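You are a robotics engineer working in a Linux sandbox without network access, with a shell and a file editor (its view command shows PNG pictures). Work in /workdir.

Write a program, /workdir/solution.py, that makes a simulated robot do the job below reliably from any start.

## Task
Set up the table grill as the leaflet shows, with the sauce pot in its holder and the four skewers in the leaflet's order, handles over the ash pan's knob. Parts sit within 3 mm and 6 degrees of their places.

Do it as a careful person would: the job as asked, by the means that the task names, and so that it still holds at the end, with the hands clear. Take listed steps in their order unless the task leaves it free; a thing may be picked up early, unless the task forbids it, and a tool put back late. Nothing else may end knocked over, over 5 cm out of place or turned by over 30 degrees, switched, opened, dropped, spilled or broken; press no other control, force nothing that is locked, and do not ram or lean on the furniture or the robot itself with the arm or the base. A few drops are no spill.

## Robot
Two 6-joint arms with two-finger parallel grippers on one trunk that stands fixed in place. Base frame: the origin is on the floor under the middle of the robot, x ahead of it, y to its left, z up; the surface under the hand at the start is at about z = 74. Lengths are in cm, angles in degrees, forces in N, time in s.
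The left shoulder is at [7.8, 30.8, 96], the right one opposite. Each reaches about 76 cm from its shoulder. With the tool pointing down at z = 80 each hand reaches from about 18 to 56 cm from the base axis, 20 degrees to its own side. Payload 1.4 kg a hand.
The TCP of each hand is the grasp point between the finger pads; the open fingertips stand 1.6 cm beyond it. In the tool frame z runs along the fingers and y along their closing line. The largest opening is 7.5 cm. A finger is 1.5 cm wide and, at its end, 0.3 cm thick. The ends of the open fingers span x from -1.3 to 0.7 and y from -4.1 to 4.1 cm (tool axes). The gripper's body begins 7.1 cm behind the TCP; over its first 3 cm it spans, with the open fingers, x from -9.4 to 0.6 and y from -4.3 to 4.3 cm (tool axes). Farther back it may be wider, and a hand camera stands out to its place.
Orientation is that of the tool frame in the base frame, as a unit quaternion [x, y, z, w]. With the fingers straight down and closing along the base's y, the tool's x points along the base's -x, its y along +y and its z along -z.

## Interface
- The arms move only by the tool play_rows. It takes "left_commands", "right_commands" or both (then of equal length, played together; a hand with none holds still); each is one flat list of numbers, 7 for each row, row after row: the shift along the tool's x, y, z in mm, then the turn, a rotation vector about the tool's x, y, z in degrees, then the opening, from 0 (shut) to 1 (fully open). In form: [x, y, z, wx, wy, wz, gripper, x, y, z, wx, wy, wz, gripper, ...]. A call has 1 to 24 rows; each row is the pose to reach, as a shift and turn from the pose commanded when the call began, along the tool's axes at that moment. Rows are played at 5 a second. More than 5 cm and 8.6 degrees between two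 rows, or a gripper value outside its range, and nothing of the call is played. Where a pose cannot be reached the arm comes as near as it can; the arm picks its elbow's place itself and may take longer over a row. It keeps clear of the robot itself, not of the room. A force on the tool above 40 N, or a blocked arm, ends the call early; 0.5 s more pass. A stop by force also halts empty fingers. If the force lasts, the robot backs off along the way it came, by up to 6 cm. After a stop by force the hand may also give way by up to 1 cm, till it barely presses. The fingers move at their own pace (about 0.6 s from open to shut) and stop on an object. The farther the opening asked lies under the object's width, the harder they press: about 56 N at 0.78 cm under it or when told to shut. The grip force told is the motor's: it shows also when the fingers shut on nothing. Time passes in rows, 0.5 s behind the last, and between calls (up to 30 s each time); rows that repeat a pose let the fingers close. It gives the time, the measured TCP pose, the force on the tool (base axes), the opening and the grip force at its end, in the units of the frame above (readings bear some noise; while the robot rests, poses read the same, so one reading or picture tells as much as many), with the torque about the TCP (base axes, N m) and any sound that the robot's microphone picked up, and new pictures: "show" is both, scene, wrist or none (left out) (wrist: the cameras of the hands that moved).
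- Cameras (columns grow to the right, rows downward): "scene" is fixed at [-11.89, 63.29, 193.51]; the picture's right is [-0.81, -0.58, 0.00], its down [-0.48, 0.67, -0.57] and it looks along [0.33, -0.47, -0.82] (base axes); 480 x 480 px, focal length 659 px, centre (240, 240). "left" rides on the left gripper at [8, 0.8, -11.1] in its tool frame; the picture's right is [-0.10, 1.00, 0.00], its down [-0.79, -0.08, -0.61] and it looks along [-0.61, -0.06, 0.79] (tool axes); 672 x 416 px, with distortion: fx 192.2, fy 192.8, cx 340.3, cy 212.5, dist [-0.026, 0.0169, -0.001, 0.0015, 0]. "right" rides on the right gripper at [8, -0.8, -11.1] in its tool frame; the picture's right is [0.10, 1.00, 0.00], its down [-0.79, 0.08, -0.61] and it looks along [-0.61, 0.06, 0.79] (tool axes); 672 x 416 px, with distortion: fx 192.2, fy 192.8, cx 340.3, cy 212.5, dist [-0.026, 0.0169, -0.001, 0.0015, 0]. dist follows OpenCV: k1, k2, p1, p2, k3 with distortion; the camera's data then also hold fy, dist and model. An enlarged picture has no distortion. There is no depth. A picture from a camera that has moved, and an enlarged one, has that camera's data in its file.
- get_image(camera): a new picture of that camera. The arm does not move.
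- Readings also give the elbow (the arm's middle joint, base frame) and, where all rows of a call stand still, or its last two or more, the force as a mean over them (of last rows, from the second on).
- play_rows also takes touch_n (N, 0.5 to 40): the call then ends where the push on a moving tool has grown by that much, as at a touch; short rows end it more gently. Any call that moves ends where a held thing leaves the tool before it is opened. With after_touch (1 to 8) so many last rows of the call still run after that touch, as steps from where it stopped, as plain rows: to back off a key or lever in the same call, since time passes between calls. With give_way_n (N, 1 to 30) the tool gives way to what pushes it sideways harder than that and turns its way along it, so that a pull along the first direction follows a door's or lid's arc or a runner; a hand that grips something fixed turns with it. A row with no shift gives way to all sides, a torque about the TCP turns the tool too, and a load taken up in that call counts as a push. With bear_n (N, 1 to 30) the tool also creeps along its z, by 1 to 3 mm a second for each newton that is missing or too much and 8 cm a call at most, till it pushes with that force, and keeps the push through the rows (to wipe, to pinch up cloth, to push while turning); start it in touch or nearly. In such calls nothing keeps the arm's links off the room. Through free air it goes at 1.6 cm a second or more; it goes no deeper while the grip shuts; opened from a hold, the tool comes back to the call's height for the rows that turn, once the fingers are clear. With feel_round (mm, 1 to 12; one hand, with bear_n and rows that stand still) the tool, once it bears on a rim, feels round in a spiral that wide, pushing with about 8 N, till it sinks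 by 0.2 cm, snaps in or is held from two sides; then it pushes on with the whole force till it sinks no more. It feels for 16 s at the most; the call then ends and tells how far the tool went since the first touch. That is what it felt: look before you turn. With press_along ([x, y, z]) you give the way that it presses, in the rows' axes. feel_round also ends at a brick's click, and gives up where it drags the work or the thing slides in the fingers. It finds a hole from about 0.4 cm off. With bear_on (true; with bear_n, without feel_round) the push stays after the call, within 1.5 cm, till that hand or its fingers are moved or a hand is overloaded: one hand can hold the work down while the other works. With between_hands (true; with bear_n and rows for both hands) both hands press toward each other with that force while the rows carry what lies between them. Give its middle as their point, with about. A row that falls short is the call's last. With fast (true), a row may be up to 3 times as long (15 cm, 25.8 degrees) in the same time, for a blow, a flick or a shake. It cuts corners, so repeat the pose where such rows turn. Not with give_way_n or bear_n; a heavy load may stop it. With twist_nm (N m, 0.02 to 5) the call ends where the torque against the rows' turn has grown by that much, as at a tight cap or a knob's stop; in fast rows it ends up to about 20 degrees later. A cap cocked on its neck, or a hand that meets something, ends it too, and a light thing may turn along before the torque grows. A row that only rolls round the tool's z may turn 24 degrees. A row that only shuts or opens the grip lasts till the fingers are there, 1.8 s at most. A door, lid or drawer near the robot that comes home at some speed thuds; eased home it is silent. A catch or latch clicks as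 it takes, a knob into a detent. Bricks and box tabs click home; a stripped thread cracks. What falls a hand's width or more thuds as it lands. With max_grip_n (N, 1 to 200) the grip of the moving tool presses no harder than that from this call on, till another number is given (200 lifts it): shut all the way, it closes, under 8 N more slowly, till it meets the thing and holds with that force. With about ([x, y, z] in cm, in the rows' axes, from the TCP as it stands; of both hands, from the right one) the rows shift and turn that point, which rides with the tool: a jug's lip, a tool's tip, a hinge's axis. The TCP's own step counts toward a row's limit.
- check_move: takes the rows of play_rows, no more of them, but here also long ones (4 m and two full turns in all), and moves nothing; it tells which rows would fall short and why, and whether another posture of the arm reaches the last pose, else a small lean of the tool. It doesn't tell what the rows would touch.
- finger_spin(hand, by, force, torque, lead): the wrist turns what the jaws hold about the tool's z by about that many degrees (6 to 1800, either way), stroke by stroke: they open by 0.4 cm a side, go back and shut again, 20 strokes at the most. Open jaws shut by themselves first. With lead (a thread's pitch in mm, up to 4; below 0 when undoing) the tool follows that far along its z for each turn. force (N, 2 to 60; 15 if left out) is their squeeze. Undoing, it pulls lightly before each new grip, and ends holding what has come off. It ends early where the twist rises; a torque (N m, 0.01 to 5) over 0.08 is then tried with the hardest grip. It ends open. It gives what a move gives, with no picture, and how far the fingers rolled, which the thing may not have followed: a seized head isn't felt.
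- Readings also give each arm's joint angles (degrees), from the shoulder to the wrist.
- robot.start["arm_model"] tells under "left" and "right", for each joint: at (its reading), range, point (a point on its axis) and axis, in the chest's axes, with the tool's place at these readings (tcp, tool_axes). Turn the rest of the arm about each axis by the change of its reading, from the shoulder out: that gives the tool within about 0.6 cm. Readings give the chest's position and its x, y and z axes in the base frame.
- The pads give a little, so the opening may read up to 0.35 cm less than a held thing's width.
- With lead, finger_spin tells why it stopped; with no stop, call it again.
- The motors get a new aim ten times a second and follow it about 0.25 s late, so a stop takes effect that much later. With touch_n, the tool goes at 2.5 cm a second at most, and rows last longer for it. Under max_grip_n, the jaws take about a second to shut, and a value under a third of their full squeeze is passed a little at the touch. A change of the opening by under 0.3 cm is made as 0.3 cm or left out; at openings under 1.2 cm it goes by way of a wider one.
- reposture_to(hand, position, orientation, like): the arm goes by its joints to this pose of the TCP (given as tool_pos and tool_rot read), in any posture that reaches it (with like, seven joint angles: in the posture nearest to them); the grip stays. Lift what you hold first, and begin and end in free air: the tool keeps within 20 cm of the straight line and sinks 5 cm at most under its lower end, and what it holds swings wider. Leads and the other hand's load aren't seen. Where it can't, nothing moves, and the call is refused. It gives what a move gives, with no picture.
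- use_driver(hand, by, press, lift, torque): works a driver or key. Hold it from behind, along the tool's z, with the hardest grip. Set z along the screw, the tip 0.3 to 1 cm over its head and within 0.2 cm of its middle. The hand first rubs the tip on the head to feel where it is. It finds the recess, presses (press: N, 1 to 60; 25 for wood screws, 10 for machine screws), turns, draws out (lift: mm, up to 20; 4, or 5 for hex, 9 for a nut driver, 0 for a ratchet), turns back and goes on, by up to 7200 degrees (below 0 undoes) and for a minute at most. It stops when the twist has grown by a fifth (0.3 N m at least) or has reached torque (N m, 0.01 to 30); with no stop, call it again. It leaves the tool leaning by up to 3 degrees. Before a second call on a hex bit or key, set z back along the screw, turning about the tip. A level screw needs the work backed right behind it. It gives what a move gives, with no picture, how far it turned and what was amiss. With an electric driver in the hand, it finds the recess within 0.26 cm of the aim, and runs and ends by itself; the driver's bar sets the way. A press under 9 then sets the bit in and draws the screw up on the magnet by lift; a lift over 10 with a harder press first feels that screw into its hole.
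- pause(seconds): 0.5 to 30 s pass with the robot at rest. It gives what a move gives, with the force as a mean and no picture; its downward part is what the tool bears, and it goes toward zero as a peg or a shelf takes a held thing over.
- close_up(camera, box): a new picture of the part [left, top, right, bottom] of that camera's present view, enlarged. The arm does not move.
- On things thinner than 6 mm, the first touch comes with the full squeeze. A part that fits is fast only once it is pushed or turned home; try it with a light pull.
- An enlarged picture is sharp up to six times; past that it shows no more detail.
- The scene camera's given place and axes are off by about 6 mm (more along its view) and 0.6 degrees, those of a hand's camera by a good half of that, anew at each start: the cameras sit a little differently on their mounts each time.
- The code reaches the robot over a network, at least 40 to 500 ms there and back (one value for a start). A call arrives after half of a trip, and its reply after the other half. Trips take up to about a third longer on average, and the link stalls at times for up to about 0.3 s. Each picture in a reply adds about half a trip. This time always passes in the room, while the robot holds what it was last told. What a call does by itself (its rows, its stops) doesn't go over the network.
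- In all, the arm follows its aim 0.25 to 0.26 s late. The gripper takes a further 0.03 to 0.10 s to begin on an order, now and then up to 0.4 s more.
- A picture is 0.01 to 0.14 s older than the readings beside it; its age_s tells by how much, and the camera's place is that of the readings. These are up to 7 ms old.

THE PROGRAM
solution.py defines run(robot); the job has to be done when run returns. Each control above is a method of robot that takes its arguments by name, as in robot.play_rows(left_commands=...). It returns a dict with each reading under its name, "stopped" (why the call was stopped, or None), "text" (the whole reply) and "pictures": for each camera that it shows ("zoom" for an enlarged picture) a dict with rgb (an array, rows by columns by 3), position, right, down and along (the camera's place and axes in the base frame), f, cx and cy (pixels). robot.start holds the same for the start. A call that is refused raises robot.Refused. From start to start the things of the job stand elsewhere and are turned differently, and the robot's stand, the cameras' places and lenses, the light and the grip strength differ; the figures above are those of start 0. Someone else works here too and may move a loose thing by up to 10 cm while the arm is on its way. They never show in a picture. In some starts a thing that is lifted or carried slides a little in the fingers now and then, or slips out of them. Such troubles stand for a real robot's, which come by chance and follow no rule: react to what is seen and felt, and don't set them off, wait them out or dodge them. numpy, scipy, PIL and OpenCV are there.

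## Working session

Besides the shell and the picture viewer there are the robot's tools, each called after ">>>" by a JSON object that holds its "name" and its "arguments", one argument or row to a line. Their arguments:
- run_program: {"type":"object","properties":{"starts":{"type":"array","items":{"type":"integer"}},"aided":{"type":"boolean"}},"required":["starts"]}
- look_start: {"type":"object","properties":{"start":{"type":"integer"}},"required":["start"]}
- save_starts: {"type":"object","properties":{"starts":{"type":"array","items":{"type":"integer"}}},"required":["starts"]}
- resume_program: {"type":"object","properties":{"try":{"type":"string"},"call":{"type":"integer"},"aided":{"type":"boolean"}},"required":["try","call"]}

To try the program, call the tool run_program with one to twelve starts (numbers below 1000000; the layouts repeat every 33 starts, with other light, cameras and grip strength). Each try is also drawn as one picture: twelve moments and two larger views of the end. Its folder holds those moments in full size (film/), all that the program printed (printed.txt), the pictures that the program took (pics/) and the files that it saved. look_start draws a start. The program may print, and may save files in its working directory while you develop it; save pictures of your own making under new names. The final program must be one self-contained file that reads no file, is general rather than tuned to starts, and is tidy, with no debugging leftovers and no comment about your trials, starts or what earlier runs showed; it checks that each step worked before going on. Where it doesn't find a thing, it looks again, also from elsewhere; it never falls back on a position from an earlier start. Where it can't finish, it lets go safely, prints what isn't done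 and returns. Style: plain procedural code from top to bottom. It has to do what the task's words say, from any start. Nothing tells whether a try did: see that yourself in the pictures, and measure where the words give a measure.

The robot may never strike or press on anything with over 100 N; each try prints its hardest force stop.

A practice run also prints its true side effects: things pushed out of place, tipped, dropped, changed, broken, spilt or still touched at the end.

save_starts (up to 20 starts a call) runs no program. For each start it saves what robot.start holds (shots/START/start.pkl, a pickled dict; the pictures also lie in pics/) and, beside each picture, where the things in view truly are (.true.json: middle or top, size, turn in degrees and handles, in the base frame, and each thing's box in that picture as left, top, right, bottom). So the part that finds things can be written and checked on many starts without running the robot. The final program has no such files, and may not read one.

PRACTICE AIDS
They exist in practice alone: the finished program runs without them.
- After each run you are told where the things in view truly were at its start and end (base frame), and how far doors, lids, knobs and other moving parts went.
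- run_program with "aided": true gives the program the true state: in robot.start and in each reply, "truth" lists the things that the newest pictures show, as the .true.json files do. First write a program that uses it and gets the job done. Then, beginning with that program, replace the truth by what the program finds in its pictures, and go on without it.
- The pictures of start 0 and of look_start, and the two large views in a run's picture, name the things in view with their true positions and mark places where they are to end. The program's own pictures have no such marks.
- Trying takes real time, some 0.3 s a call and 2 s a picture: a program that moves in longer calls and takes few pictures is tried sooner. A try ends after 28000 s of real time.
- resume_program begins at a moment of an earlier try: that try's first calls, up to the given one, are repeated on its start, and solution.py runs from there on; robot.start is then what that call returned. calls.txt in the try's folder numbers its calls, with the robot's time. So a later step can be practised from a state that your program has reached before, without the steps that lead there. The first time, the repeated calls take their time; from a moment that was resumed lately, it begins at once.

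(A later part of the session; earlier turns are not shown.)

```bash
cd /workdir && cat src/i_look.py
```

```text
# ---------------------------------------------------------------- looking

TILES = ([0, 0, 336, 208], [336, 0, 672, 208])
VIEW_SLACK = np.array([0.6, 0.6, 0.6, 1.5, 1.5, 1.5])
REPEATS = {"grate": (1.805, 0, 0), "pepper": (0, 2.06, 0)}


def zoom(job, hand, window):
    return job.robot.close_up(camera=hand, box=[int(side) for side in window])["pictures"]["zoom"]


def cover_of(job, hand, tool):
    """What the two hands and the robot's platform hide from this hand's camera, in its tool's frame."""
    other = inv(tool) @ tool_pose(job, OTHER[hand])
    return hull(hand_solids(job.reply[hand + "_opening"], 0.25) + [carry(inv(tool), PLATFORM)]
                + [carry(other, solid) for solid in hand_solids(job.reply[OTHER[hand] + "_opening"], 0.25) + CAMERA_SOLIDS])


def take_view(job, hand, windows, whole=True):
    shots = ([job.robot.get_image(camera=hand)["pictures"][hand]] if whole else []) + [zoom(job, hand, window) for window in windows]
    tool = tool_pose(job, hand)
    return {"hand": hand, "joints": read_joints(job.reply, hand), "tool": tool, "guess": tool, "slack": VIEW_SLACK,
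            "cover": cover_of(job, hand, tool), "pictures": [prepare(shot, job.mount[hand]) for shot in shots]}


def window_on(job, hand, points, least=170):
    """The part of the hand's picture that shows these points."""
    pixels = project(job.lens[hand], carry(inv(tool_pose(job, hand) @ job.mount[hand]), points))
    low, high = np.clip([pixels.min(0) - 12, pixels.max(0) + 12], 0, [672, 416])
    size = np.array([1, 416 / 672]) * np.clip(np.max((high - low) * [1, 672 / 416]), least, 400)
    corner = np.clip((low + high - size) / 2, 0, [672, 416] - size)
    return [*corner, *(corner + size)]


def outline_points(job, hand, names):
    """Points on the named things that the hand does not hide from its camera."""
    tool = tool_pose(job, hand)
    points = np.vstack([carry(where(job, name), SKIN[name]) for name in names])
    seen = carry(inv(tool @ job.mount[hand]), points)
    shown = in_frame(job.lens[hand], seen) & (seen[:, 1] < 0.25 * seen[:, 2])
    return points[shown] if shown.any() else points


def align(job, view, pictures):
    """The view's tool, turned so that the edges of the things on the table lie about where the pictures have edges."""
    camera, steps = view["tool"] @ pictures[0]["mount"], np.arange(-4, 4.1, 0.5)
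    turns = np.array(list(itertools.product(steps, steps, (-2, -1, 0, 1, 2))))
    R, scores, total = Rotation.from_rotvec(turns, degrees=True).as_matrix().astype(np.float32), 0, 1e-6
    for picture in pictures:
        rows = []
        for name, T in standing(job, job.lost):
            index = edges_in_view(picture, camera, SHAPES[name], T, blockers_of(job, view, [name]))
            seen, _, _, lengths = edge_lines(picture, inv(camera) @ T, SHAPES[name], index)
            rows += list(np.c_[seen, SHAPES[name]["runs"][index] @ (inv(camera) @ T)[:3, :3].T, lengths * (0.3 if name == "grate" else 1)])
        if len(rows) > 30:
            rows = np.array(rows, np.float32)
            length = rows[:, 6].sum()
            rows = rows[np.searchsorted(np.cumsum(rows[:, 6]), (np.arange(300) + 0.5) / 300 * length)]
            scores += edge_scores(picture, 1 if picture["f"] < 300 else 2, rows[:, :3] @ R, rows[:, 3:6] @ R).mean(1) * length
            total += length
    return camera @ pose(R[np.argmax(scores / total - 0.002 * np.sum(turns ** 2, 1))]) @ inv(pictures[0]["mount"])


def register(job, view, pictures, tries=6):
    """Find the pose of the view's tool among the things on the table, as they are known."""
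    names = [name for name, _ in standing(job, job.lost)]
    rigid, rng, best = {name: [0.01] * 6 for name in names}, np.random.default_rng(0), (-1, view["tool"])
    for k in range(tries):
        start = {**view, "tool": view["guess"] @ shift(*rng.normal(0, 0.6 * (k > 0), 3)), "pictures": pictures}
        start["tool"] = start["tool"] if k == 1 else align(job, start, pictures)
        poses, shares = match(job, [start], names, (0.7, 0.6, 0.5, 0.4, 0.3, 0.25), slack=rigid)
        mark = sum(share * length for share, length in shares.values()) / (sum(length for _, length in shares.values()) + 1)
        best = max(best, (mark, poses[0]), key=lambda pair: pair[0])
        if mark > 0.7:
            break
    TRACE('  register', k, best[0], to_six(inv(view["guess"]) @ best[1]))
    view["tool"] = best[1]


def rivals_of(job, name, length):
    """Other places of a thing that look much like its known one, each with the lead that it needs: a rail may lean in its
    sockets, and the grate's bars and the pieces of pepper repeat."""
    if name in RAILS:
        return [(nearest_seat(job, name) @ shift(0, 0, abs(a) / 7) @ spin(0, a) @ shift(0, 0, -abs(a) / 7), 0.08 + 0.05 * (a != 0))
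                for a in (0, -4, 4, -8, 8)]
    return [(job.place[name] @ shift(*np.multiply(REPEATS[name], s)), abs(s) * (0.022 + 60 / length)) for s in (0, -1, 1)]


def follow_rivals(job, views, name, share, length):
    """Take a rival place for a thing if the views fit clearly better that way."""
    found = [(max(share, 0.34), job.place[name])]
    slack = {name: (0.1, 0.08, 0.05, 1.0, 0.1, 0.4)} if name in RAILS else None
    for job.place[name], lead in rivals_of(job, name, length):
        poses, shares = match(job, steadied(views, 0.005), [name], (0.2, 0.15, 0.1, 0.08), slack=slack)
        found.append((shares.get(name, [0])[0] - lead, job.place[name] @ inv(where(job, name)) @ poses[name]))
    best, job.place[name] = max(found, key=lambda trial: trial[0])
    if gap(found[0][1], job.place[name])[0] > 1 or name in RAILS and best > found[0][0]: TRACE('  RIVAL', name, np.array([t[0] for t in found]), to_six(inv(found[0][1]) @ job.place[name]))
    return best > found[0][0]


def fits_closely(name, share):
    return share > (0.79 if name == "grate" else 0.72)


def follow_slide(job, views, name):
    """Allow for a held thing having slid or swung between the fingers, if the views fit clearly better that way."""
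    views, held, tool = steadied(views, 0.005), job.place[name], views[0]["tool"]
    slides = np.array([shift(x, 0, z) @ spin(1, a)
                       for x in np.arange(-0.9, 1, 0.3) for z in np.arange(-0.9, 1.6, 0.3) for a in np.arange(-30, 31, 2)])
    poses, found = tool @ slides @ held, []
    for T in [tool @ held, *poses[best_apart(poses, edge_votes(job, views, name, poses, 1), 3, 0.8, 5)]]:
        job.place[name] = inv(tool) @ T
        slack = {name: (0.3, 0.03, 0.3, 0.3, 3, 0.3)} if found else None
        fitted, shares = match(job, views, [name], (0.3, 0.25, 0.2, 0.15, 0.1, 0.08), slack=slack)
        share, length = shares.get(name, (0, 0))
        found.append((share - 0.05 * gap(inv(held), inv(fitted[name]) @ tool)[0], length, inv(tool) @ fitted[name]))
        if fits_closely(name, found[0][0]):
            break
    share, length, _ = found[0]
    better = [trial for trial in found if trial[1] > max(0.7 * length, 350) and trial[0] > max(share + 0.03 + 50 / trial[1], 0.45)]
    job.place[name] = max(better, key=lambda trial: trial[0])[2] if better else held
    if better: TRACE('  SLID', name, np.array([t[0] for t in found]), to_six(job.place[name] @ inv(held)))
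    return bool(better)


def check_blade(job, views, name):
    """Note whether a skewer's blade lies flat or stands on its edge."""
    T, solid, sums = where(job, name), hull([solid for colour, solid in SHAPES[name]["parts"] if colour != "mirror"]), np.full((2, 2), 1e-6)
    for view, (k, P) in itertools.product(views, enumerate((T, T @ spin(1, 90)))):
        picture = view["pictures"][-1]
        camera = view["tool"] @ picture["mount"]
        index = edges_in_view(picture, camera, BLADE, P, blockers_of(job, view, [name]) + [(solid, T)])
        if len(index):
            _, pixels, runs, lengths = edge_lines(picture, inv(camera) @ P, BLADE, index)
            sums[k] += find_edges(picture, pixels, runs, 1.2)[1] @ lengths, lengths.sum()
    flat_share, edge_share = sums[:, 0] / sums[:, 1]
    TRACE('  blade', name, flat_share, edge_share, sums[:, 1])
    if sums[:, 1].min() > 100 and abs(flat_share - edge_share) > 0.1:
        job.on_edge[name] = edge_share > flat_share


def take_views(job, hand, focus):
    """A view with a close-up of the focus; at the grill, the other hand adds one from where it stands by."""
    views, other = [take_view(job, hand, [window_on(job, hand, outline_points(job, hand, focus))])], OTHER[hand]
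    if any(name in with_load(job, "grill") for name in focus) and overlooks(job, other, tool_pose(job, other)):
        points = np.vstack([carry(where(job, name), SKIN[name]) for name in {"grill", *focus}])
        views.append(take_view(job, other, [window_on(job, other, points, 112)], other in job.travelled))
    return views


def look(job, hand, focus):
    """Improve all poses by new views of the focus; things that are not where they were are sought in them.

    Returns the names of the things that they show in their known places.
    """
    views, load = take_views(job, hand, focus), held_by(job, hand)
    names, fine = [name for name in job.place if name not in job.lost], (0.5, 0.4, 0.3, 0.25, 0.2, 0.15, 0.1, 0.08)
    for again in (False, True):
        for view in views[::-1]:
            doubt = min(0.15 + np.abs(view["joints"] - job.last_seen_at.get(view["hand"], 999)).max() / 60, 0.6)
            if view["hand"] in job.travelled or again and view["hand"] == hand:
                doubt, view["slack"] = 1.0, VIEW_SLACK
                register(job, view, view["pictures"][:1 if view["hand"] == hand else 2], 4)
            view["slack"] = VIEW_SLACK * doubt
        slack = {name: slack_of(job, name, doubt) for name in names}
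        poses, shares = match(job, views, names, fine, slack=slack)
        fitted = [{**view, "tool": poses[k]} for k, view in enumerate(views)]
        doubtful = [name for name in RAILS if job.on.get(name) == "grill" and load != "grill" and shares.get(name, [1])[0] < 0.55]
        doubtful += [name for name in REPEATS if name in focus and name in shares and job.on[name] != "grill"]
        changed = [follow_rivals(job, fitted, name, *shares[name]) for name in doubtful if shares[name][1] > 600]
        if load and load != "grill" and not fits_closely(load, shares.get(load, [0])[0]):
            changed.append(follow_slide(job, fitted, load))
        if any(changed):
            poses, shares = match(job, fitted, names, fine[2:], slack=slack)
        seen = [name for name in shares if shares[name][0] > (0.3 if name in (*RAILS, "skewer rest") else 0.42)]
        if set(focus) <= {*seen, load} or doubt == 1:
            break
    wanted = {*focus, *(job.on[name] for name in focus if name not in seen)}
    missed = [name for name, (share, length) in shares.items() if name not in seen and (name in wanted or share < 0.22 and length > 700)]
    if missed:
        poses, _ = match(job, fitted, seen, (0.3, 0.2, 0.1, 0.08), slack=slack)
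    near = {*focus, *(job.on[name] for name in focus)}
    adopt(job, views, poses, [name for name in seen if name in near or job.on[name] == "grill" or plainly_seen(*shares[name])])
    for view in views:
        learn_error(job, view)
        job.travelled.discard(view["hand"])
    job.unsure -= set(seen) & set(focus)
    for name in set(seen) & set(focus) & set(FOODS):
        if job.on[name] == "grill":
            check_blade(job, views, name)
    TRACE_LOOK(job, views, shares, focus)
    for name in missed:
        if job.on[name] is None or name in focus and job.on[name] in RACKS:
            job.lost.update(with_load(job, name))
            seek(job, views, name)
    return seen


def seek(job, views, name):
    """Search the views for a lost thing near its last place, and for what it carried."""
    if enter(job, views, name, job.place.get(name) if job.on.get(name) is None else where(job, name)):
        job.lost -= set(with_load(job, name))
    return name in job.place and name not in job.lost


def viewpoint(job, target, turn=0):
    """The hand and the tool's pose for a good view of a point on the table; turn picks among several."""
    hand = "left" if (target[1] > -4) != (turn % 3 == 2 and abs(target[1]) < 25) else "right"
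    hand = OTHER[hand] if held_by(job, hand) else hand
    away = unit(np.r_[target[:2] - [6, 30 * SIDE[hand]], 0])
    tools = np.array([aimed(hand, np.r_[(target - away * back)[:2], z], tilt, (0, 30, 0, -30)[turn % 4])
                      for back in np.arange(-4, 40, 4.0) for z in (96, 100, 104) for tilt in (0, 10, 20, 30)])
    seen = (np.linalg.inv(tools @ job.mount[hand]) @ np.r_[target, 1])[:, :3]
    cost = np.abs(seen[:, 1] / seen[:, 2] + 0.33) * 8 + np.abs(np.linalg.norm(seen, axis=1) - 36) / 8 + reach_cost(job, hand, tools, 0)
    cost[headroom(job, hand, tools, 4) < 3] = np.inf
    return hand, tools[cost.argmin()]


def search(job, name):
    """Look for a thing from several sides: round its last place if it had one, and else all over the table."""
    last = [where(job, name)[:3, 3] * [1, 1, 0] + [0, 0, TABLE]] * 3 if name in job.place else []
    all_over = [np.array([x, y, TABLE]) for x, y in ((45, -45), (45, -8), (45, 30), (65, 15), (65, -30), (30, -20))]
    for turn, target in enumerate(last + all_over):
        hand, T = viewpoint(job, target, turn if turn < len(last) else 0)
        job.opening[hand] = 7.5
        go(job, hand, T)
        view = take_view(job, hand, TILES)
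        register(job, view, view["pictures"])
        improve(job, [view])
        learn_error(job, view)
        if enter(job, [view], name) if turn >= len(last) else seek(job, [view], name):
            job.lost -= set(with_load(job, name))
            return
    raise RuntimeError(f"the {name} is not to be found")


def learn_mount(job, hand, pictures):
    """Where the camera truly sits on the hand, from close-ups of the open fingertips."""
    ties = [(None, "tool", np.eye(4), [0.001] * 6), (None, "tips", np.eye(4), (0.4, 0.4, 0.4, 0.05, 0.05, 0.05))]
    shape = fingertips_shape()
    sightings = [(picture, "tool", "tips", shape, ()) for picture in pictures]
    trials = [fit({"tool": np.eye(4), "tips": shift(*guess)}, ties, sightings, (0.3, 0.25, 0.2, 0.15, 0.1, 0.07, 0.05, 0.05))
              for guess in itertools.product((-0.9, -0.3, 0.3, 0.9), (-0.5, 0, 0.5), (-0.7, 0, 0.7))]
    poses, shares = max(trials, key=lambda trial: trial[1]["tips"][0])
    TRACE('mount', hand, to_six(poses["tips"]), shares)
    if shares["tips"][0] > 0.5:
        job.mount[hand] = inv(poses["tips"]) @ job.mount[hand]


def survey(job, sideways):
    """Find the things from two poses of each hand. Returns the views."""
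    near, far = [], []
    for hand in SIDE:
        views, tips = [], []
        for x, z, tilt in ((27, 105, 12), (42, 108, 24)):
            go(job, hand, shift(x, sideways * SIDE[hand], z) @ spin(1, -tilt) @ DOWN)
            views.append(take_view(job, hand, TILES, False))
            tips.append(prepare(zoom(job, hand, [230, 160, 450, 296]), job.mount[hand]))
        learn_mount(job, hand, tips)
        for picture in views[0]["pictures"] + views[1]["pictures"]:
            picture["mount"] = job.mount[hand]
        learn_wood(job, views[0])
        near.append(views[0])
        far.append(views[1])
    TRACE_SAVE('survey', job, (near, far))
    return take_in(job, near, far)


def take_in(job, near, far):
    views = anchor(job, [{**view, "slack": (0.5, 0.5, 0.5, 3, 3, 3)} for view in far])
    if views:
        improve(job, views, (0.6, 0.5, 0.4, 0.3, 0.3, 0.2))
        for view in views:
            learn_error(job, view)
        for view in near:
            if view["hand"] in job.last_seen_at:
                view["tool"] = view["guess"] = corrected(view["hand"], job.error[view["hand"]], view["joints"])
                view["slack"] = (0.3, 0.3, 0.3, 0.8, 0.8, 0.8)
                register(job, view, view["pictures"])
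                views.append(view)
        improve(job, views)
        for name in THINGS[1:]:
            enter(job, views, name)
    return views


# The foods' printed colours against the paper: brightness, red over green and green over blue (logarithms).
PRINTED = {"sausage": (-0.8, 0.45, 0.05), "maize": (-0.65, 0.2, 0.45), "pepper": (-0.9, -0.15, 0.2), "cheese": (-0.25, 0.02, 0.12)}


def printed_order(view, picture, leaflet):
    """How badly the colours fit in the last panel of a leaflet in this pose, and its four foods from left to right."""
    u, w = np.meshgrid(np.arange(7, 26, 0.1), np.arange(15, -1, -0.1))
    seen = carry(inv(view["tool"] @ picture["mount"]) @ leaflet @ BOARD, np.stack([u, 0 * u, w], -1))
    shown = in_frame(picture, seen)
    if shown.mean() < 0.4:
        return np.inf, None
    tint = tints(sample(picture["tones"][0], project(picture, seen)))
    paper = shown & (tint[..., 0] > np.percentile(tint[shown][:, 0], 50))
    patches = cv2.blur(tint - np.median(tint[paper], 0), (5, 13)) + 9 * ~shown[..., None]
    misfit = {food: np.sum(((patches - colour) / [0.3, 0.1, 0.1]) ** 2, -1) for food, colour in PRINTED.items()}
    return min((sum(misfit[food][:, k * step:k * step + 130] for k, food in enumerate(order)).min(), order)
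               for order in itertools.permutations(FOODS) for step in range(12, 18))


def best_reading(views, leaflet):
    return min((printed_order(view, picture, leaflet) for view in views for picture in view["pictures"]), key=lambda reading: reading[0])


def read_order(job, views):
    """Read the skewers' order in these views; where they don't show it clearly, look at the leaflet from other places."""
    for turn in range(7):
        misfit, order = best_reading(views, where(job, "leaflet"))
        TRACE('order', misfit, order)
        if misfit < 3 + 0.7 * turn:
            return order
        panel = carry(where(job, "leaflet") @ BOARD, [(u, 0, w) for u in (7, 24) for w in (0, 15)])
        hand, T = viewpoint(job, panel.mean(0), turn)
        go(job, hand, T)
        views = [take_view(job, hand, [window_on(job, hand, panel)])]
        register(job, views[0], views[0]["pictures"][:1])
        if turn == 0 or not enter(job, views, "leaflet"):
            improve(job, views)
    raise RuntimeError("the leaflet cannot be read")
```

```bash
cd /workdir && cat src/j_work.py
```

```text
# ---------------------------------------------------------------- taking things and letting them go

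def goal(job, hand, base, T, rise=0.0):
    """The tool's pose that brings its load, or the empty tool, above the pose T on a base thing (None for the table)."""
    load = held_by(job, hand)
    return shift(0, 0, rise) @ (where(job, base) @ T if base else T) @ (inv(job.place[load]) if load else np.eye(4))


def home_in(job, hand, base, T, rise, within, tries=3):
    """Move to that goal, then look and correct. within and the result: the miss sideways and in height."""
    for _ in range(tries):
        if joint_room(joints_to(job, hand, goal(job, hand, base, T, rise))) < 0:
            raise RuntimeError(f"the {hand} arm does not reach far enough")
        reach(job, hand, goal(job, hand, base, T, rise), np.array(within) * 0.8, 3)
        target = goal(job, hand, base, T, rise)
        blocked = miss(job, hand, target)[1] > 0.7 and tool_pose(job, hand)[2, 3] > target[2, 3] - 0.2
        watch(job, hand, [name for name in (base, held_by(job, hand)) if name])
        left = miss(job, hand, goal(job, hand, base, T, rise))
        TRACE('home', base, held_by(job, hand), rise, left)
        if np.all(left < within) or blocked:
            break
    return left


def watch(job, hand, focus):
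    """Look, and make sure that the things in focus are where they should be."""
    job.unsure.update(name for name in focus if job.on[name] == "grill" and name != "grate")
    seen = look(job, hand, focus)
    for name in focus:
        if name not in seen and job.on[name] != hand:
            if job.on[name] == "grill":
                lose(job, name)
            raise RuntimeError(f"the {name} is not seen where it was")


def close_on(job, hand, name, grasp):
    job.opening[hand], job.grasp[hand], job.attempt = grasp["opening"], grasp, (name, hand, grasp["number"])
    go(job, hand, goal(job, hand, name, grasp["pose"], 7))
    watch(job, hand, [name])
    home_in(job, hand, name, grasp["pose"], 3.6, (0.4, 0.7), 2)
    rise = max(TABLE + 0.6 - carry(goal(job, hand, name, grasp["pose"]), finger_points(grasp["opening"]))[:, 2].min(), 0)
    if home_in(job, hand, name, grasp["pose"], rise, (0.22, 0.35)).max() > 0.7:
        raise RuntimeError(f"the fingers do not get round the {name}")
    off = to_six(inv(tool_pose(job, hand)) @ where(job, name) @ grasp["pose"])
    width = set_fingers(job, hand, 0, 18 if name == "pot" else 60)
    TRACE('closed', name, width, off)
    if not grasp["width"] - 0.5 < width < grasp["width"] + 0.35:
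        set_fingers(job, hand, grasp["opening"])
        raise RuntimeError(f"the fingers did not get the {name}")
    put(job, name, hand, from_six(off * [1, 0, 1, 0, 1, 0]) @ inv(grasp["pose"]))
    job.handled.add(name)


def pick(job, hand, name, grasp):
    if job.on[name] != hand:
        close_on(job, hand, name, grasp)
        glide(job, hand, shift(0, 0, 3.5) @ tool_pose(job, hand), 0.25)


def let_go(job, hand, base, T):
    """Open the fingers, with the load at the pose T on a base thing, and draw the hand up."""
    name = held_by(job, hand)
    put(job, name, base, T)
    job.unsure.add(name)
    job.placings[name] += base == "grill"
    job.on_edge[name] = False
    set_fingers(job, hand, job.grasp[hand]["release"])
    glide(job, hand, shift(0, 0, 4.5) @ tool_pose(job, hand), 0.4)
    set_fingers(job, hand, 7.5)
    if name not in look(job, hand, [name, base] if base else [name]) and job.on[name] == base:
        lose(job, name)


def set_down(job, hand, spot):
    """Lower the load onto a spot of the table till the table holds the hand back, and let it go."""
    go(job, hand, goal(job, hand, None, spot, 6))
    watch(job, hand, [held_by(job, hand)])
    home_in(job, hand, None, spot, 1.2, (0.7, 0.6), 2)
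    for depth in (0.5, 1.1, 1.7):
        glide(job, hand, goal(job, hand, None, spot, -depth))
        TRACE('  down', depth, tool_pose(job, hand)[2, 3] - goal(job, hand, None, spot)[2, 3])
        if tool_pose(job, hand)[2, 3] > goal(job, hand, None, spot, 0.3 - depth)[2, 3]:
            break
    let_go(job, hand, None, spot)


# ---------------------------------------------------------------- the parts into their places

ENTRY = {"grate": 4.6, "pot": 0.9, **dict.fromkeys(RAILS, 2.25), **dict.fromkeys(FOODS, 1.8)}


def look_from_beside(job, hand, seat, rise):
    """Hold the load beside the grill, where it does not hide it, and look."""
    tools = np.array([goal(job, hand, "grill", shift(0, y, 0) @ seat, rise) for y in (-11, 11, -7, 7, 0)])
    cameras = carry(inv(where(job, "grill")), (tools @ job.mount[hand])[:, :3, 3])
    costs = np.minimum(reach_cost(job, hand, tools, 0), 20) + np.abs(cameras[:, 1]) / 8 + [0, 0, 2, 2, 5]
    go(job, hand, tools[np.argmin(costs + 50 * (headroom(job, hand, tools, 2.4) < 2))])
    watch(job, hand, ["grill", held_by(job, hand)])


def put_home(job, hand, base, seat, roll=0):
    """Centre the load just over its seat and let it go. Returns whether it got there."""
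    name = held_by(job, hand)
    rise, within = (0.8, 0.14) if name in FOODS else (0.35, 0.25 if name in RAILS else 0.14)
    if name != "pot" and home_in(job, hand, base, seat @ spin(1, roll), rise, (within, 0.3), 4).max() > 0.6:
        return False
    if name in FOODS:
        ease(job, hand, goal(job, hand, base, seat @ spin(1, roll), 0.3))
    elif name != "grate":
        glide(job, hand, goal(job, hand, base, seat, -0.15), 0.15)
    let_go(job, hand, base, seat)
    return True


def lower_into(job, hand, base, seat):
    """Bring the load down into its seat: over the opening, a little way in, and then home."""
    name = held_by(job, hand)
    if name == "grate":
        look_from_beside(job, hand, seat, ENTRY[name] + 3.5)
    else:
        go(job, hand, goal(job, hand, base, seat, ENTRY[name] + (6 if name in FOODS else 4)))
        watch(job, hand, [base, name])
    for _ in range(4):
        if miss(job, hand, goal(job, hand, base, seat))[0] > 0.7:
            reach(job, hand, goal(job, hand, base, seat, ENTRY[name] + 3.2), (0.4, 0.6), 2)
        if home_in(job, hand, base, seat, ENTRY[name] + 1.0, (0.2, 0.5))[0] > 0.7:
            continue
        entered = name in FOODS or home_in(job, hand, base, seat, max(ENTRY[name] - 1.0, 0), (0.5, 0.55), 1)[1] < 0.55
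        if entered and put_home(job, hand, base, seat):
            return
    raise RuntimeError(f"the {name} does not go into its place")


def straighten(job, name):
    """Grasp a part that is nearly in its place and set it right there.

    A blade on its edge is rolled so that it falls flat. The grate hides the grill's ends, so it is shifted without a look.
    """
    seat, rolls = nearest_seat(job, name), (-40, 40) if job.on_edge.get(name) else (0,)
    there = grasp_costs(job, name, np.array([where(job, "grill") @ seat @ spin(1, a) for a in rolls]), surroundings(standing(job, [name])))
    cost, hand, k, roll = cheapest(lifting_costs(job, name)[..., None] + there)
    if not np.isfinite(cost):
        raise RuntimeError(f"the {name} cannot be grasped")
    close_on(job, hand, name, GRASPS[name][k])
    if name == "grate":
        reach(job, hand, goal(job, hand, "grill", seat, 0.35), (0.1, 0.25))
        return let_go(job, hand, "grill", seat)
    if name in FOODS:
        glide(job, hand, shift(0, 0, 1.0) @ tool_pose(job, hand), 0.15)
    if not put_home(job, hand, "grill", seat, rolls[roll]):
        raise RuntimeError(f"the {name} does not go into its place")


def rack_costs(job, name):
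    """The rack of a rail or skewer, its free seats, and the cost of each hand's each grasp for setting the part in each."""
    rack = "rail stand" if name in RAILS else "skewer rest"
    seats = np.array(seats_on(job, name, rack))
    return rack, seats, grasp_costs(job, name, where(job, rack) @ seats, surroundings(standing(job, [name])), "release")


def put_away(job, hand):
    """Set the hand's load down in a safe place: in its rack if it has one, or else on the table."""
    name = held_by(job, hand)
    if name in (*RAILS, *FOODS):
        rack, seats, costs = rack_costs(job, name)
        costs = costs[list(SIDE).index(hand), job.grasp[hand]["number"]]
        if np.isfinite(costs.min()) or name in RAILS:
            return lower_into(job, hand, rack, seats[costs.argmin()])
    cost, _, _, spot = parking(job, name, np.zeros(job.setbacks[name].shape + (1,)))
    if not np.isfinite(cost):
        job.place[name] = inv(job.grasp[hand]["pose"])
        raise RuntimeError(f"there is no room to set the {name} down")
    return set_down(job, hand, spot)


def take_off(job, name):
    """Take a skewer off the grill again."""
    cost, hand, k = cheapest(lifting_costs(job, name) + np.minimum(rack_costs(job, name)[2].min(2), 10))
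    if not np.isfinite(cost):
        raise RuntimeError(f"the {name} cannot be grasped")
    job.settled.discard(name)
    pick(job, hand, name, GRASPS[name][k])
    put_away(job, hand)


def slide_in_pan(job, hand, seat):
    """Feed the ash pan into its slot till it lies there by itself; where its edge catches, try a little higher or lower."""
    before = shift(0, -PAN_START, 0) @ seat
    go(job, hand, goal(job, hand, "grill", before, 10))
    watch(job, hand, ["grill", "ash pan"])
    home_in(job, hand, "grill", before, 2.5, (0.7, 0.9), 2)
    for rise in (0.4, 0.65, 0.15, 0.5):
        home_in(job, hand, "grill", before, rise, (0.3, 0.2), 4)
        if all(home_in(job, hand, "grill", shift(0, -out, 0) @ seat, rise, (0.5, 0.45), 2)[0] < 0.7 for out in (10.8, PAN_STOP)):
            glide(job, hand, goal(job, hand, "grill", shift(0, -PAN_STOP, 0) @ seat, -0.1))
            return let_go(job, hand, "grill", shift(0, -PAN_STOP, 0) @ seat)
        glide(job, hand, goal(job, hand, "grill", shift(0, -0.8, 0) @ before, 0.4))
        watch(job, hand, ["grill", "ash pan"])
    raise RuntimeError("the ash pan does not go into its slot")


def pan_push(job):
    """The best way to push the ash pan's knob: the hand, and the tool's poses on the grill before and after the push."""
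    knob = carry(job.place["ash pan"], (0, -3.28, 1.5))
    lead = shift(0, min(knob[1], -9.8) + 8.3, min(knob[2] - 2.9, 0))
    grill, grids = where(job, "grill"), surroundings(standing(job, ["ash pan"]))
    kinds = list(itertools.product((0, 15, 30), (0, 180), (0, 12, 24, 35)))
    pushes = np.array([shift(0, -10.25 if lean == 0 else -10.05, 2.55) @ spin(0, lean) @ pinch((0, 0, 1.55), heading, tilt)
                       for lean, heading, tilt in kinds])
    costs = [sum(reach_cost(job, hand, tools) + crowding(grids, tools, 0) for tools in (grill @ lead @ pushes, grill @ pushes))
             + [lean / 10 + tilt / 40 for lean, _, tilt in kinds] for hand in SIDE]
    cost, hand, k = cheapest(np.array(costs))
    if not np.isfinite(cost):
        raise RuntimeError("the ash pan's knob is out of reach")
    return hand, lead @ pushes[k], pushes[k]


def push_pan(job):
    """Push the ash pan home by its knob, with the fingers shut."""
    hand, before, after = pan_push(job)
    job.opening[hand], job.placings["ash pan"] = 0, job.placings["ash pan"] + 1
    go(job, hand, goal(job, hand, "grill", before, 6))
    watch(job, hand, ["grill", "ash pan"])
    home_in(job, hand, "grill", before, 0, (0.5, 0.35), 2)
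    for beyond in (0.5, 1.1, 1.8):
        glide(job, hand, goal(job, hand, "grill", shift(0, beyond, 0) @ after), 0.25)
        lag = (inv(where(job, "grill")) @ tool_pose(job, hand))[1, 3] - after[1, 3]
        job.place["ash pan"] = shift(0, -6.5 + min(lag, 0), 1.4)
        job.unsure.add("ash pan")
        seen = look(job, hand, ["grill", "ash pan"])
        TRACE('push', beyond, lag, to_six(job.place["ash pan"]))
        if "ash pan" in seen and job.place["ash pan"][1, 3] > -6.62:
            break
    glide(job, hand, goal(job, hand, "grill", shift(0, -1.5, 0) @ after))
    if "ash pan" not in seen:
        lose(job, "ash pan")


def misplacement(job, name):
    """How far a part on the grill is from its nearest seat: along the grill's axes in cm, and in degrees."""
    T, seat, middle = job.place[name], nearest_seat(job, name), SHAPES[name]["middle"] * (name not in FOODS)
    return np.r_[carry(T, middle) - carry(seat, middle), gap(seat, T)[1]]


def seated(job, name, allowance=0.0):
    """Whether a part is in its place. The limit grows with each placing, so that doubts about a part do not hold up the rest."""
    if job.on.get(name) != "grill" or name in job.lost or job.on_edge.get(name):
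        return False
    x, y, z, angle = misplacement(job, name)
    limit = allowance + 0.03 * job.placings[name] + (0.21 if name in ("pot", *RAILS) else 0.16 if name == "grate" else 0.14)
    return (np.hypot(x * (name != "ash pan"), y) < limit and abs(z) < limit + 0.06
            and angle < (2.5 if name in RAILS else 4.0) + job.placings[name] + 10 * allowance)


# ---------------------------------------------------------------- dragging the grill, and a grate that lies too far away

def level_grill(job, hand):
    """The pinched grill stays flat while the fingers swing on its wall. Enter that, and return their swing in degrees."""
    true, known, first = (np.degrees(np.arctan2(up[0], -up[2])) for up in
                          (tool_pose(job, hand)[2], job.place["grill"][:, 2], job.grasp[hand]["pose"][2]))
    job.place["grill"] = spin(1, known - true) @ job.place["grill"]
    return first - true


def drag_grill(job, way):
    """Pull the grill by a wall along as much of its way as one grasp allows. The command leads by what the soft arm lags."""
    total = np.cumsum(grasp_costs(job, "grill", way, surroundings(standing(job, ["grill"]))) + job.setbacks["grill"][..., None], 2)
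    steps = np.isfinite(total).sum(2)
    mean = np.take_along_axis(total, np.maximum(steps - 1, 0)[..., None], 2)[..., 0] / np.maximum(steps, 1)
    _, hand, k = cheapest(np.where(steps > 1, mean + 0.5 * (len(way) - steps) + 2 * (steps < len(way)), np.inf))
    count = steps[list(SIDE).index(hand), k]
    if count < 2:
        raise RuntimeError("the grill is out of reach")
    close_on(job, hand, "grill", GRASPS["grill"][k])
    for n, T in enumerate([*way[1:count], *[way[count - 1]] * 4]):
        swing, reading = level_grill(job, hand), read_pose(job.reply, hand)
        if n >= count - 1 and np.all(np.array(gap(T, resting(where(job, "grill")))) < (0.8, 3)):
            break
        target = T @ inv(resting(where(job, "grill"))) @ tool_pose(job, hand) @ spin(1, 0.7 * swing)
        step = aim_for(job, hand, target) @ inv(reading)
        if gap(job.aim[hand], reading)[0] > 7:
            break
        glide_to_aim(job, hand, step @ job.aim[hand], 0.5)
        level_grill(job, hand)
        if n % 3 == 2:
            look(job, hand, ["grill"])
        TRACE('drag', n, to_six(inv(T) @ where(job, "grill")), 'lag', to_six(inv(job.aim[hand]) @ read_pose(job.reply, hand)), swing, job.reply[hand + "_force"])
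    glide_to_aim(job, hand, read_pose(job.reply, hand), 0.5)
    level_grill(job, hand)
    look(job, hand, ["grill"])
    let_go(job, hand, None, resting(where(job, "grill")))
    moved, left = (np.dot(gap(T, where(job, "grill")), (1, 0.25)) for T in way[[0, -1]])
    if moved < 1.2 and left > 2:
        raise RuntimeError("the grill does not move")


def ready_grill(job, due):
    """Bring the grill toward where its slot is free and all its places are within reach. Returns whether that was needed."""
    plan = grill_plan(job) or plan_aside(job)
    if plan is None:
        job.lost.add(due)
        raise RuntimeError("there is no room to work at the grill")
    way, moves = plan
    job.chores += len(way) > 1 or len(moves) > 0
    TRACE('plan', len(way), to_six(way[-1]), [m[:2] for m in moves])
    for name, hand, grasp, spot in moves:
        pick(job, hand, name, grasp)
        set_down(job, hand, spot)
    rest = way
    for _ in range(2):
        if len(rest) > 1:
            drag_grill(job, rest)
            here = where(job, "grill")
            apart = np.array([np.dot(gap(here, T), (1, 0.25)) for T in way])
            rest = np.array([here, *way[min(apart.argmin() + 1, len(way) - 1):]]) if apart[-1] > 2 else []
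    return len(way) > 1 or len(moves) > 0


def grate_pull(job):
    """The best way to draw the grate nearer: the hand, its pose with a fingertip on the table between two bars, and the pull."""
    here, others = where(job, "grate"), standing(job, ["grate"])
    clear, grids, best = distances(relief(others) > TABLE + 0.1), surroundings(others), (np.inf,)
    gaps = carry(here, [(1.805 * k, y, 0) for k in range(-5, 6) for y in (-3.6, 3.6)])
    leans = [(30, 0), (38, 0), (45, 0), (50, -45), (50, 45)]
    for hand in SIDE:
        hooks = np.array([aimed(hand, p, tilt, roll) for tilt, roll in leans for p in gaps])
        tips = spread_out(hooks, finger_points(0))
        arms = np.tile(gaps, (len(leans), 1)) - here[:3, 3]
        hooks[:, :3, 3] += here[:3, 3] + arms - tips[np.arange(len(tips)), tips[..., 2].argmin(1)]
        hooking = reach_cost(job, hand, hooks, 3) + crowding(grids, shift(0, 0, 0.3) @ hooks, 0) + np.repeat([0, 0.1, 0.5, 2, 2], len(gaps))
        for heading in np.arange(120, 241, 10) if np.isfinite(hooking).any() else ():
            toward = spin(2, heading)[:3, 0]
            way = np.array([shift(*toward * d) @ here for d in np.arange(2, 15.0, 2)])
            room = np.minimum.accumulate(under(clear, spread_out(way, footprint("grate"))).min(1))
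            from_shoulder = np.hypot(way[:, 0, 3] - 6, np.abs(way[:, 1, 3]) - 30)
            lifting = np.minimum(grasp_costs(job, "grate", way, grids).min((0, 1)), from_shoulder / 4)
            costs = np.where(room > 1, lifting + np.maximum(5 - room, 0) / 2 + np.arange(len(room)) / 12, np.inf)
            pull = way[costs.argmin(), :3, 3] - here[:3, 3]
            ends = shift(*pull + 0.3 * UP) @ hooks
            total = (costs.min() + hooking + reach_cost(job, hand, ends, 3) + crowding(grids, ends, 0)
                     + np.abs(np.cross(arms, toward)[:, 2]) / 2 - arms @ toward / 10)
            best = min(best, (total.min(), hand, hooks[total.argmin()], pull), key=lambda option: option[0])
    if len(best) == 1:
        raise RuntimeError("the grate is out of reach")
    TRACE('pull', best[0], best[1], to_six(inv(here) @ best[2]), best[3])
    return best[1:]


def draw_grate(job):
    """Draw the grate nearer with the tips of the shut fingers between its bars."""
    hand, hook, pull = grate_pull(job)
    hook, job.opening[hand] = inv(where(job, "grate")) @ hook, 0
    go(job, hand, goal(job, hand, "grate", hook, 5))
    watch(job, hand, ["grate"])
    home_in(job, hand, "grate", hook, 1.5, (0.45, 0.4), 2)
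    start = goal(job, hand, "grate", hook)
    glide(job, hand, shift(0, 0, -0.4) @ start)
    step = -1.4 * UP
    for _ in range(4):
        play(job, hand, between(job.aim[hand], shift(*step) @ job.aim[hand], 0.5, 3))
        step = unit(pull) * ((start[:3, 3] + pull - tool_pose(job, hand)[:3, 3]) @ unit(pull) + 1)
        if step @ unit(pull) < 0.7:
            break
    glide_to_aim(job, hand, read_pose(job.reply, hand), 0.5)
    glide(job, hand, shift(0, 0, 6) @ tool_pose(job, hand), 0.5)
    job.place["grate"] = shift(*pull) @ where(job, "grate")
    lose(job, "grate")
```

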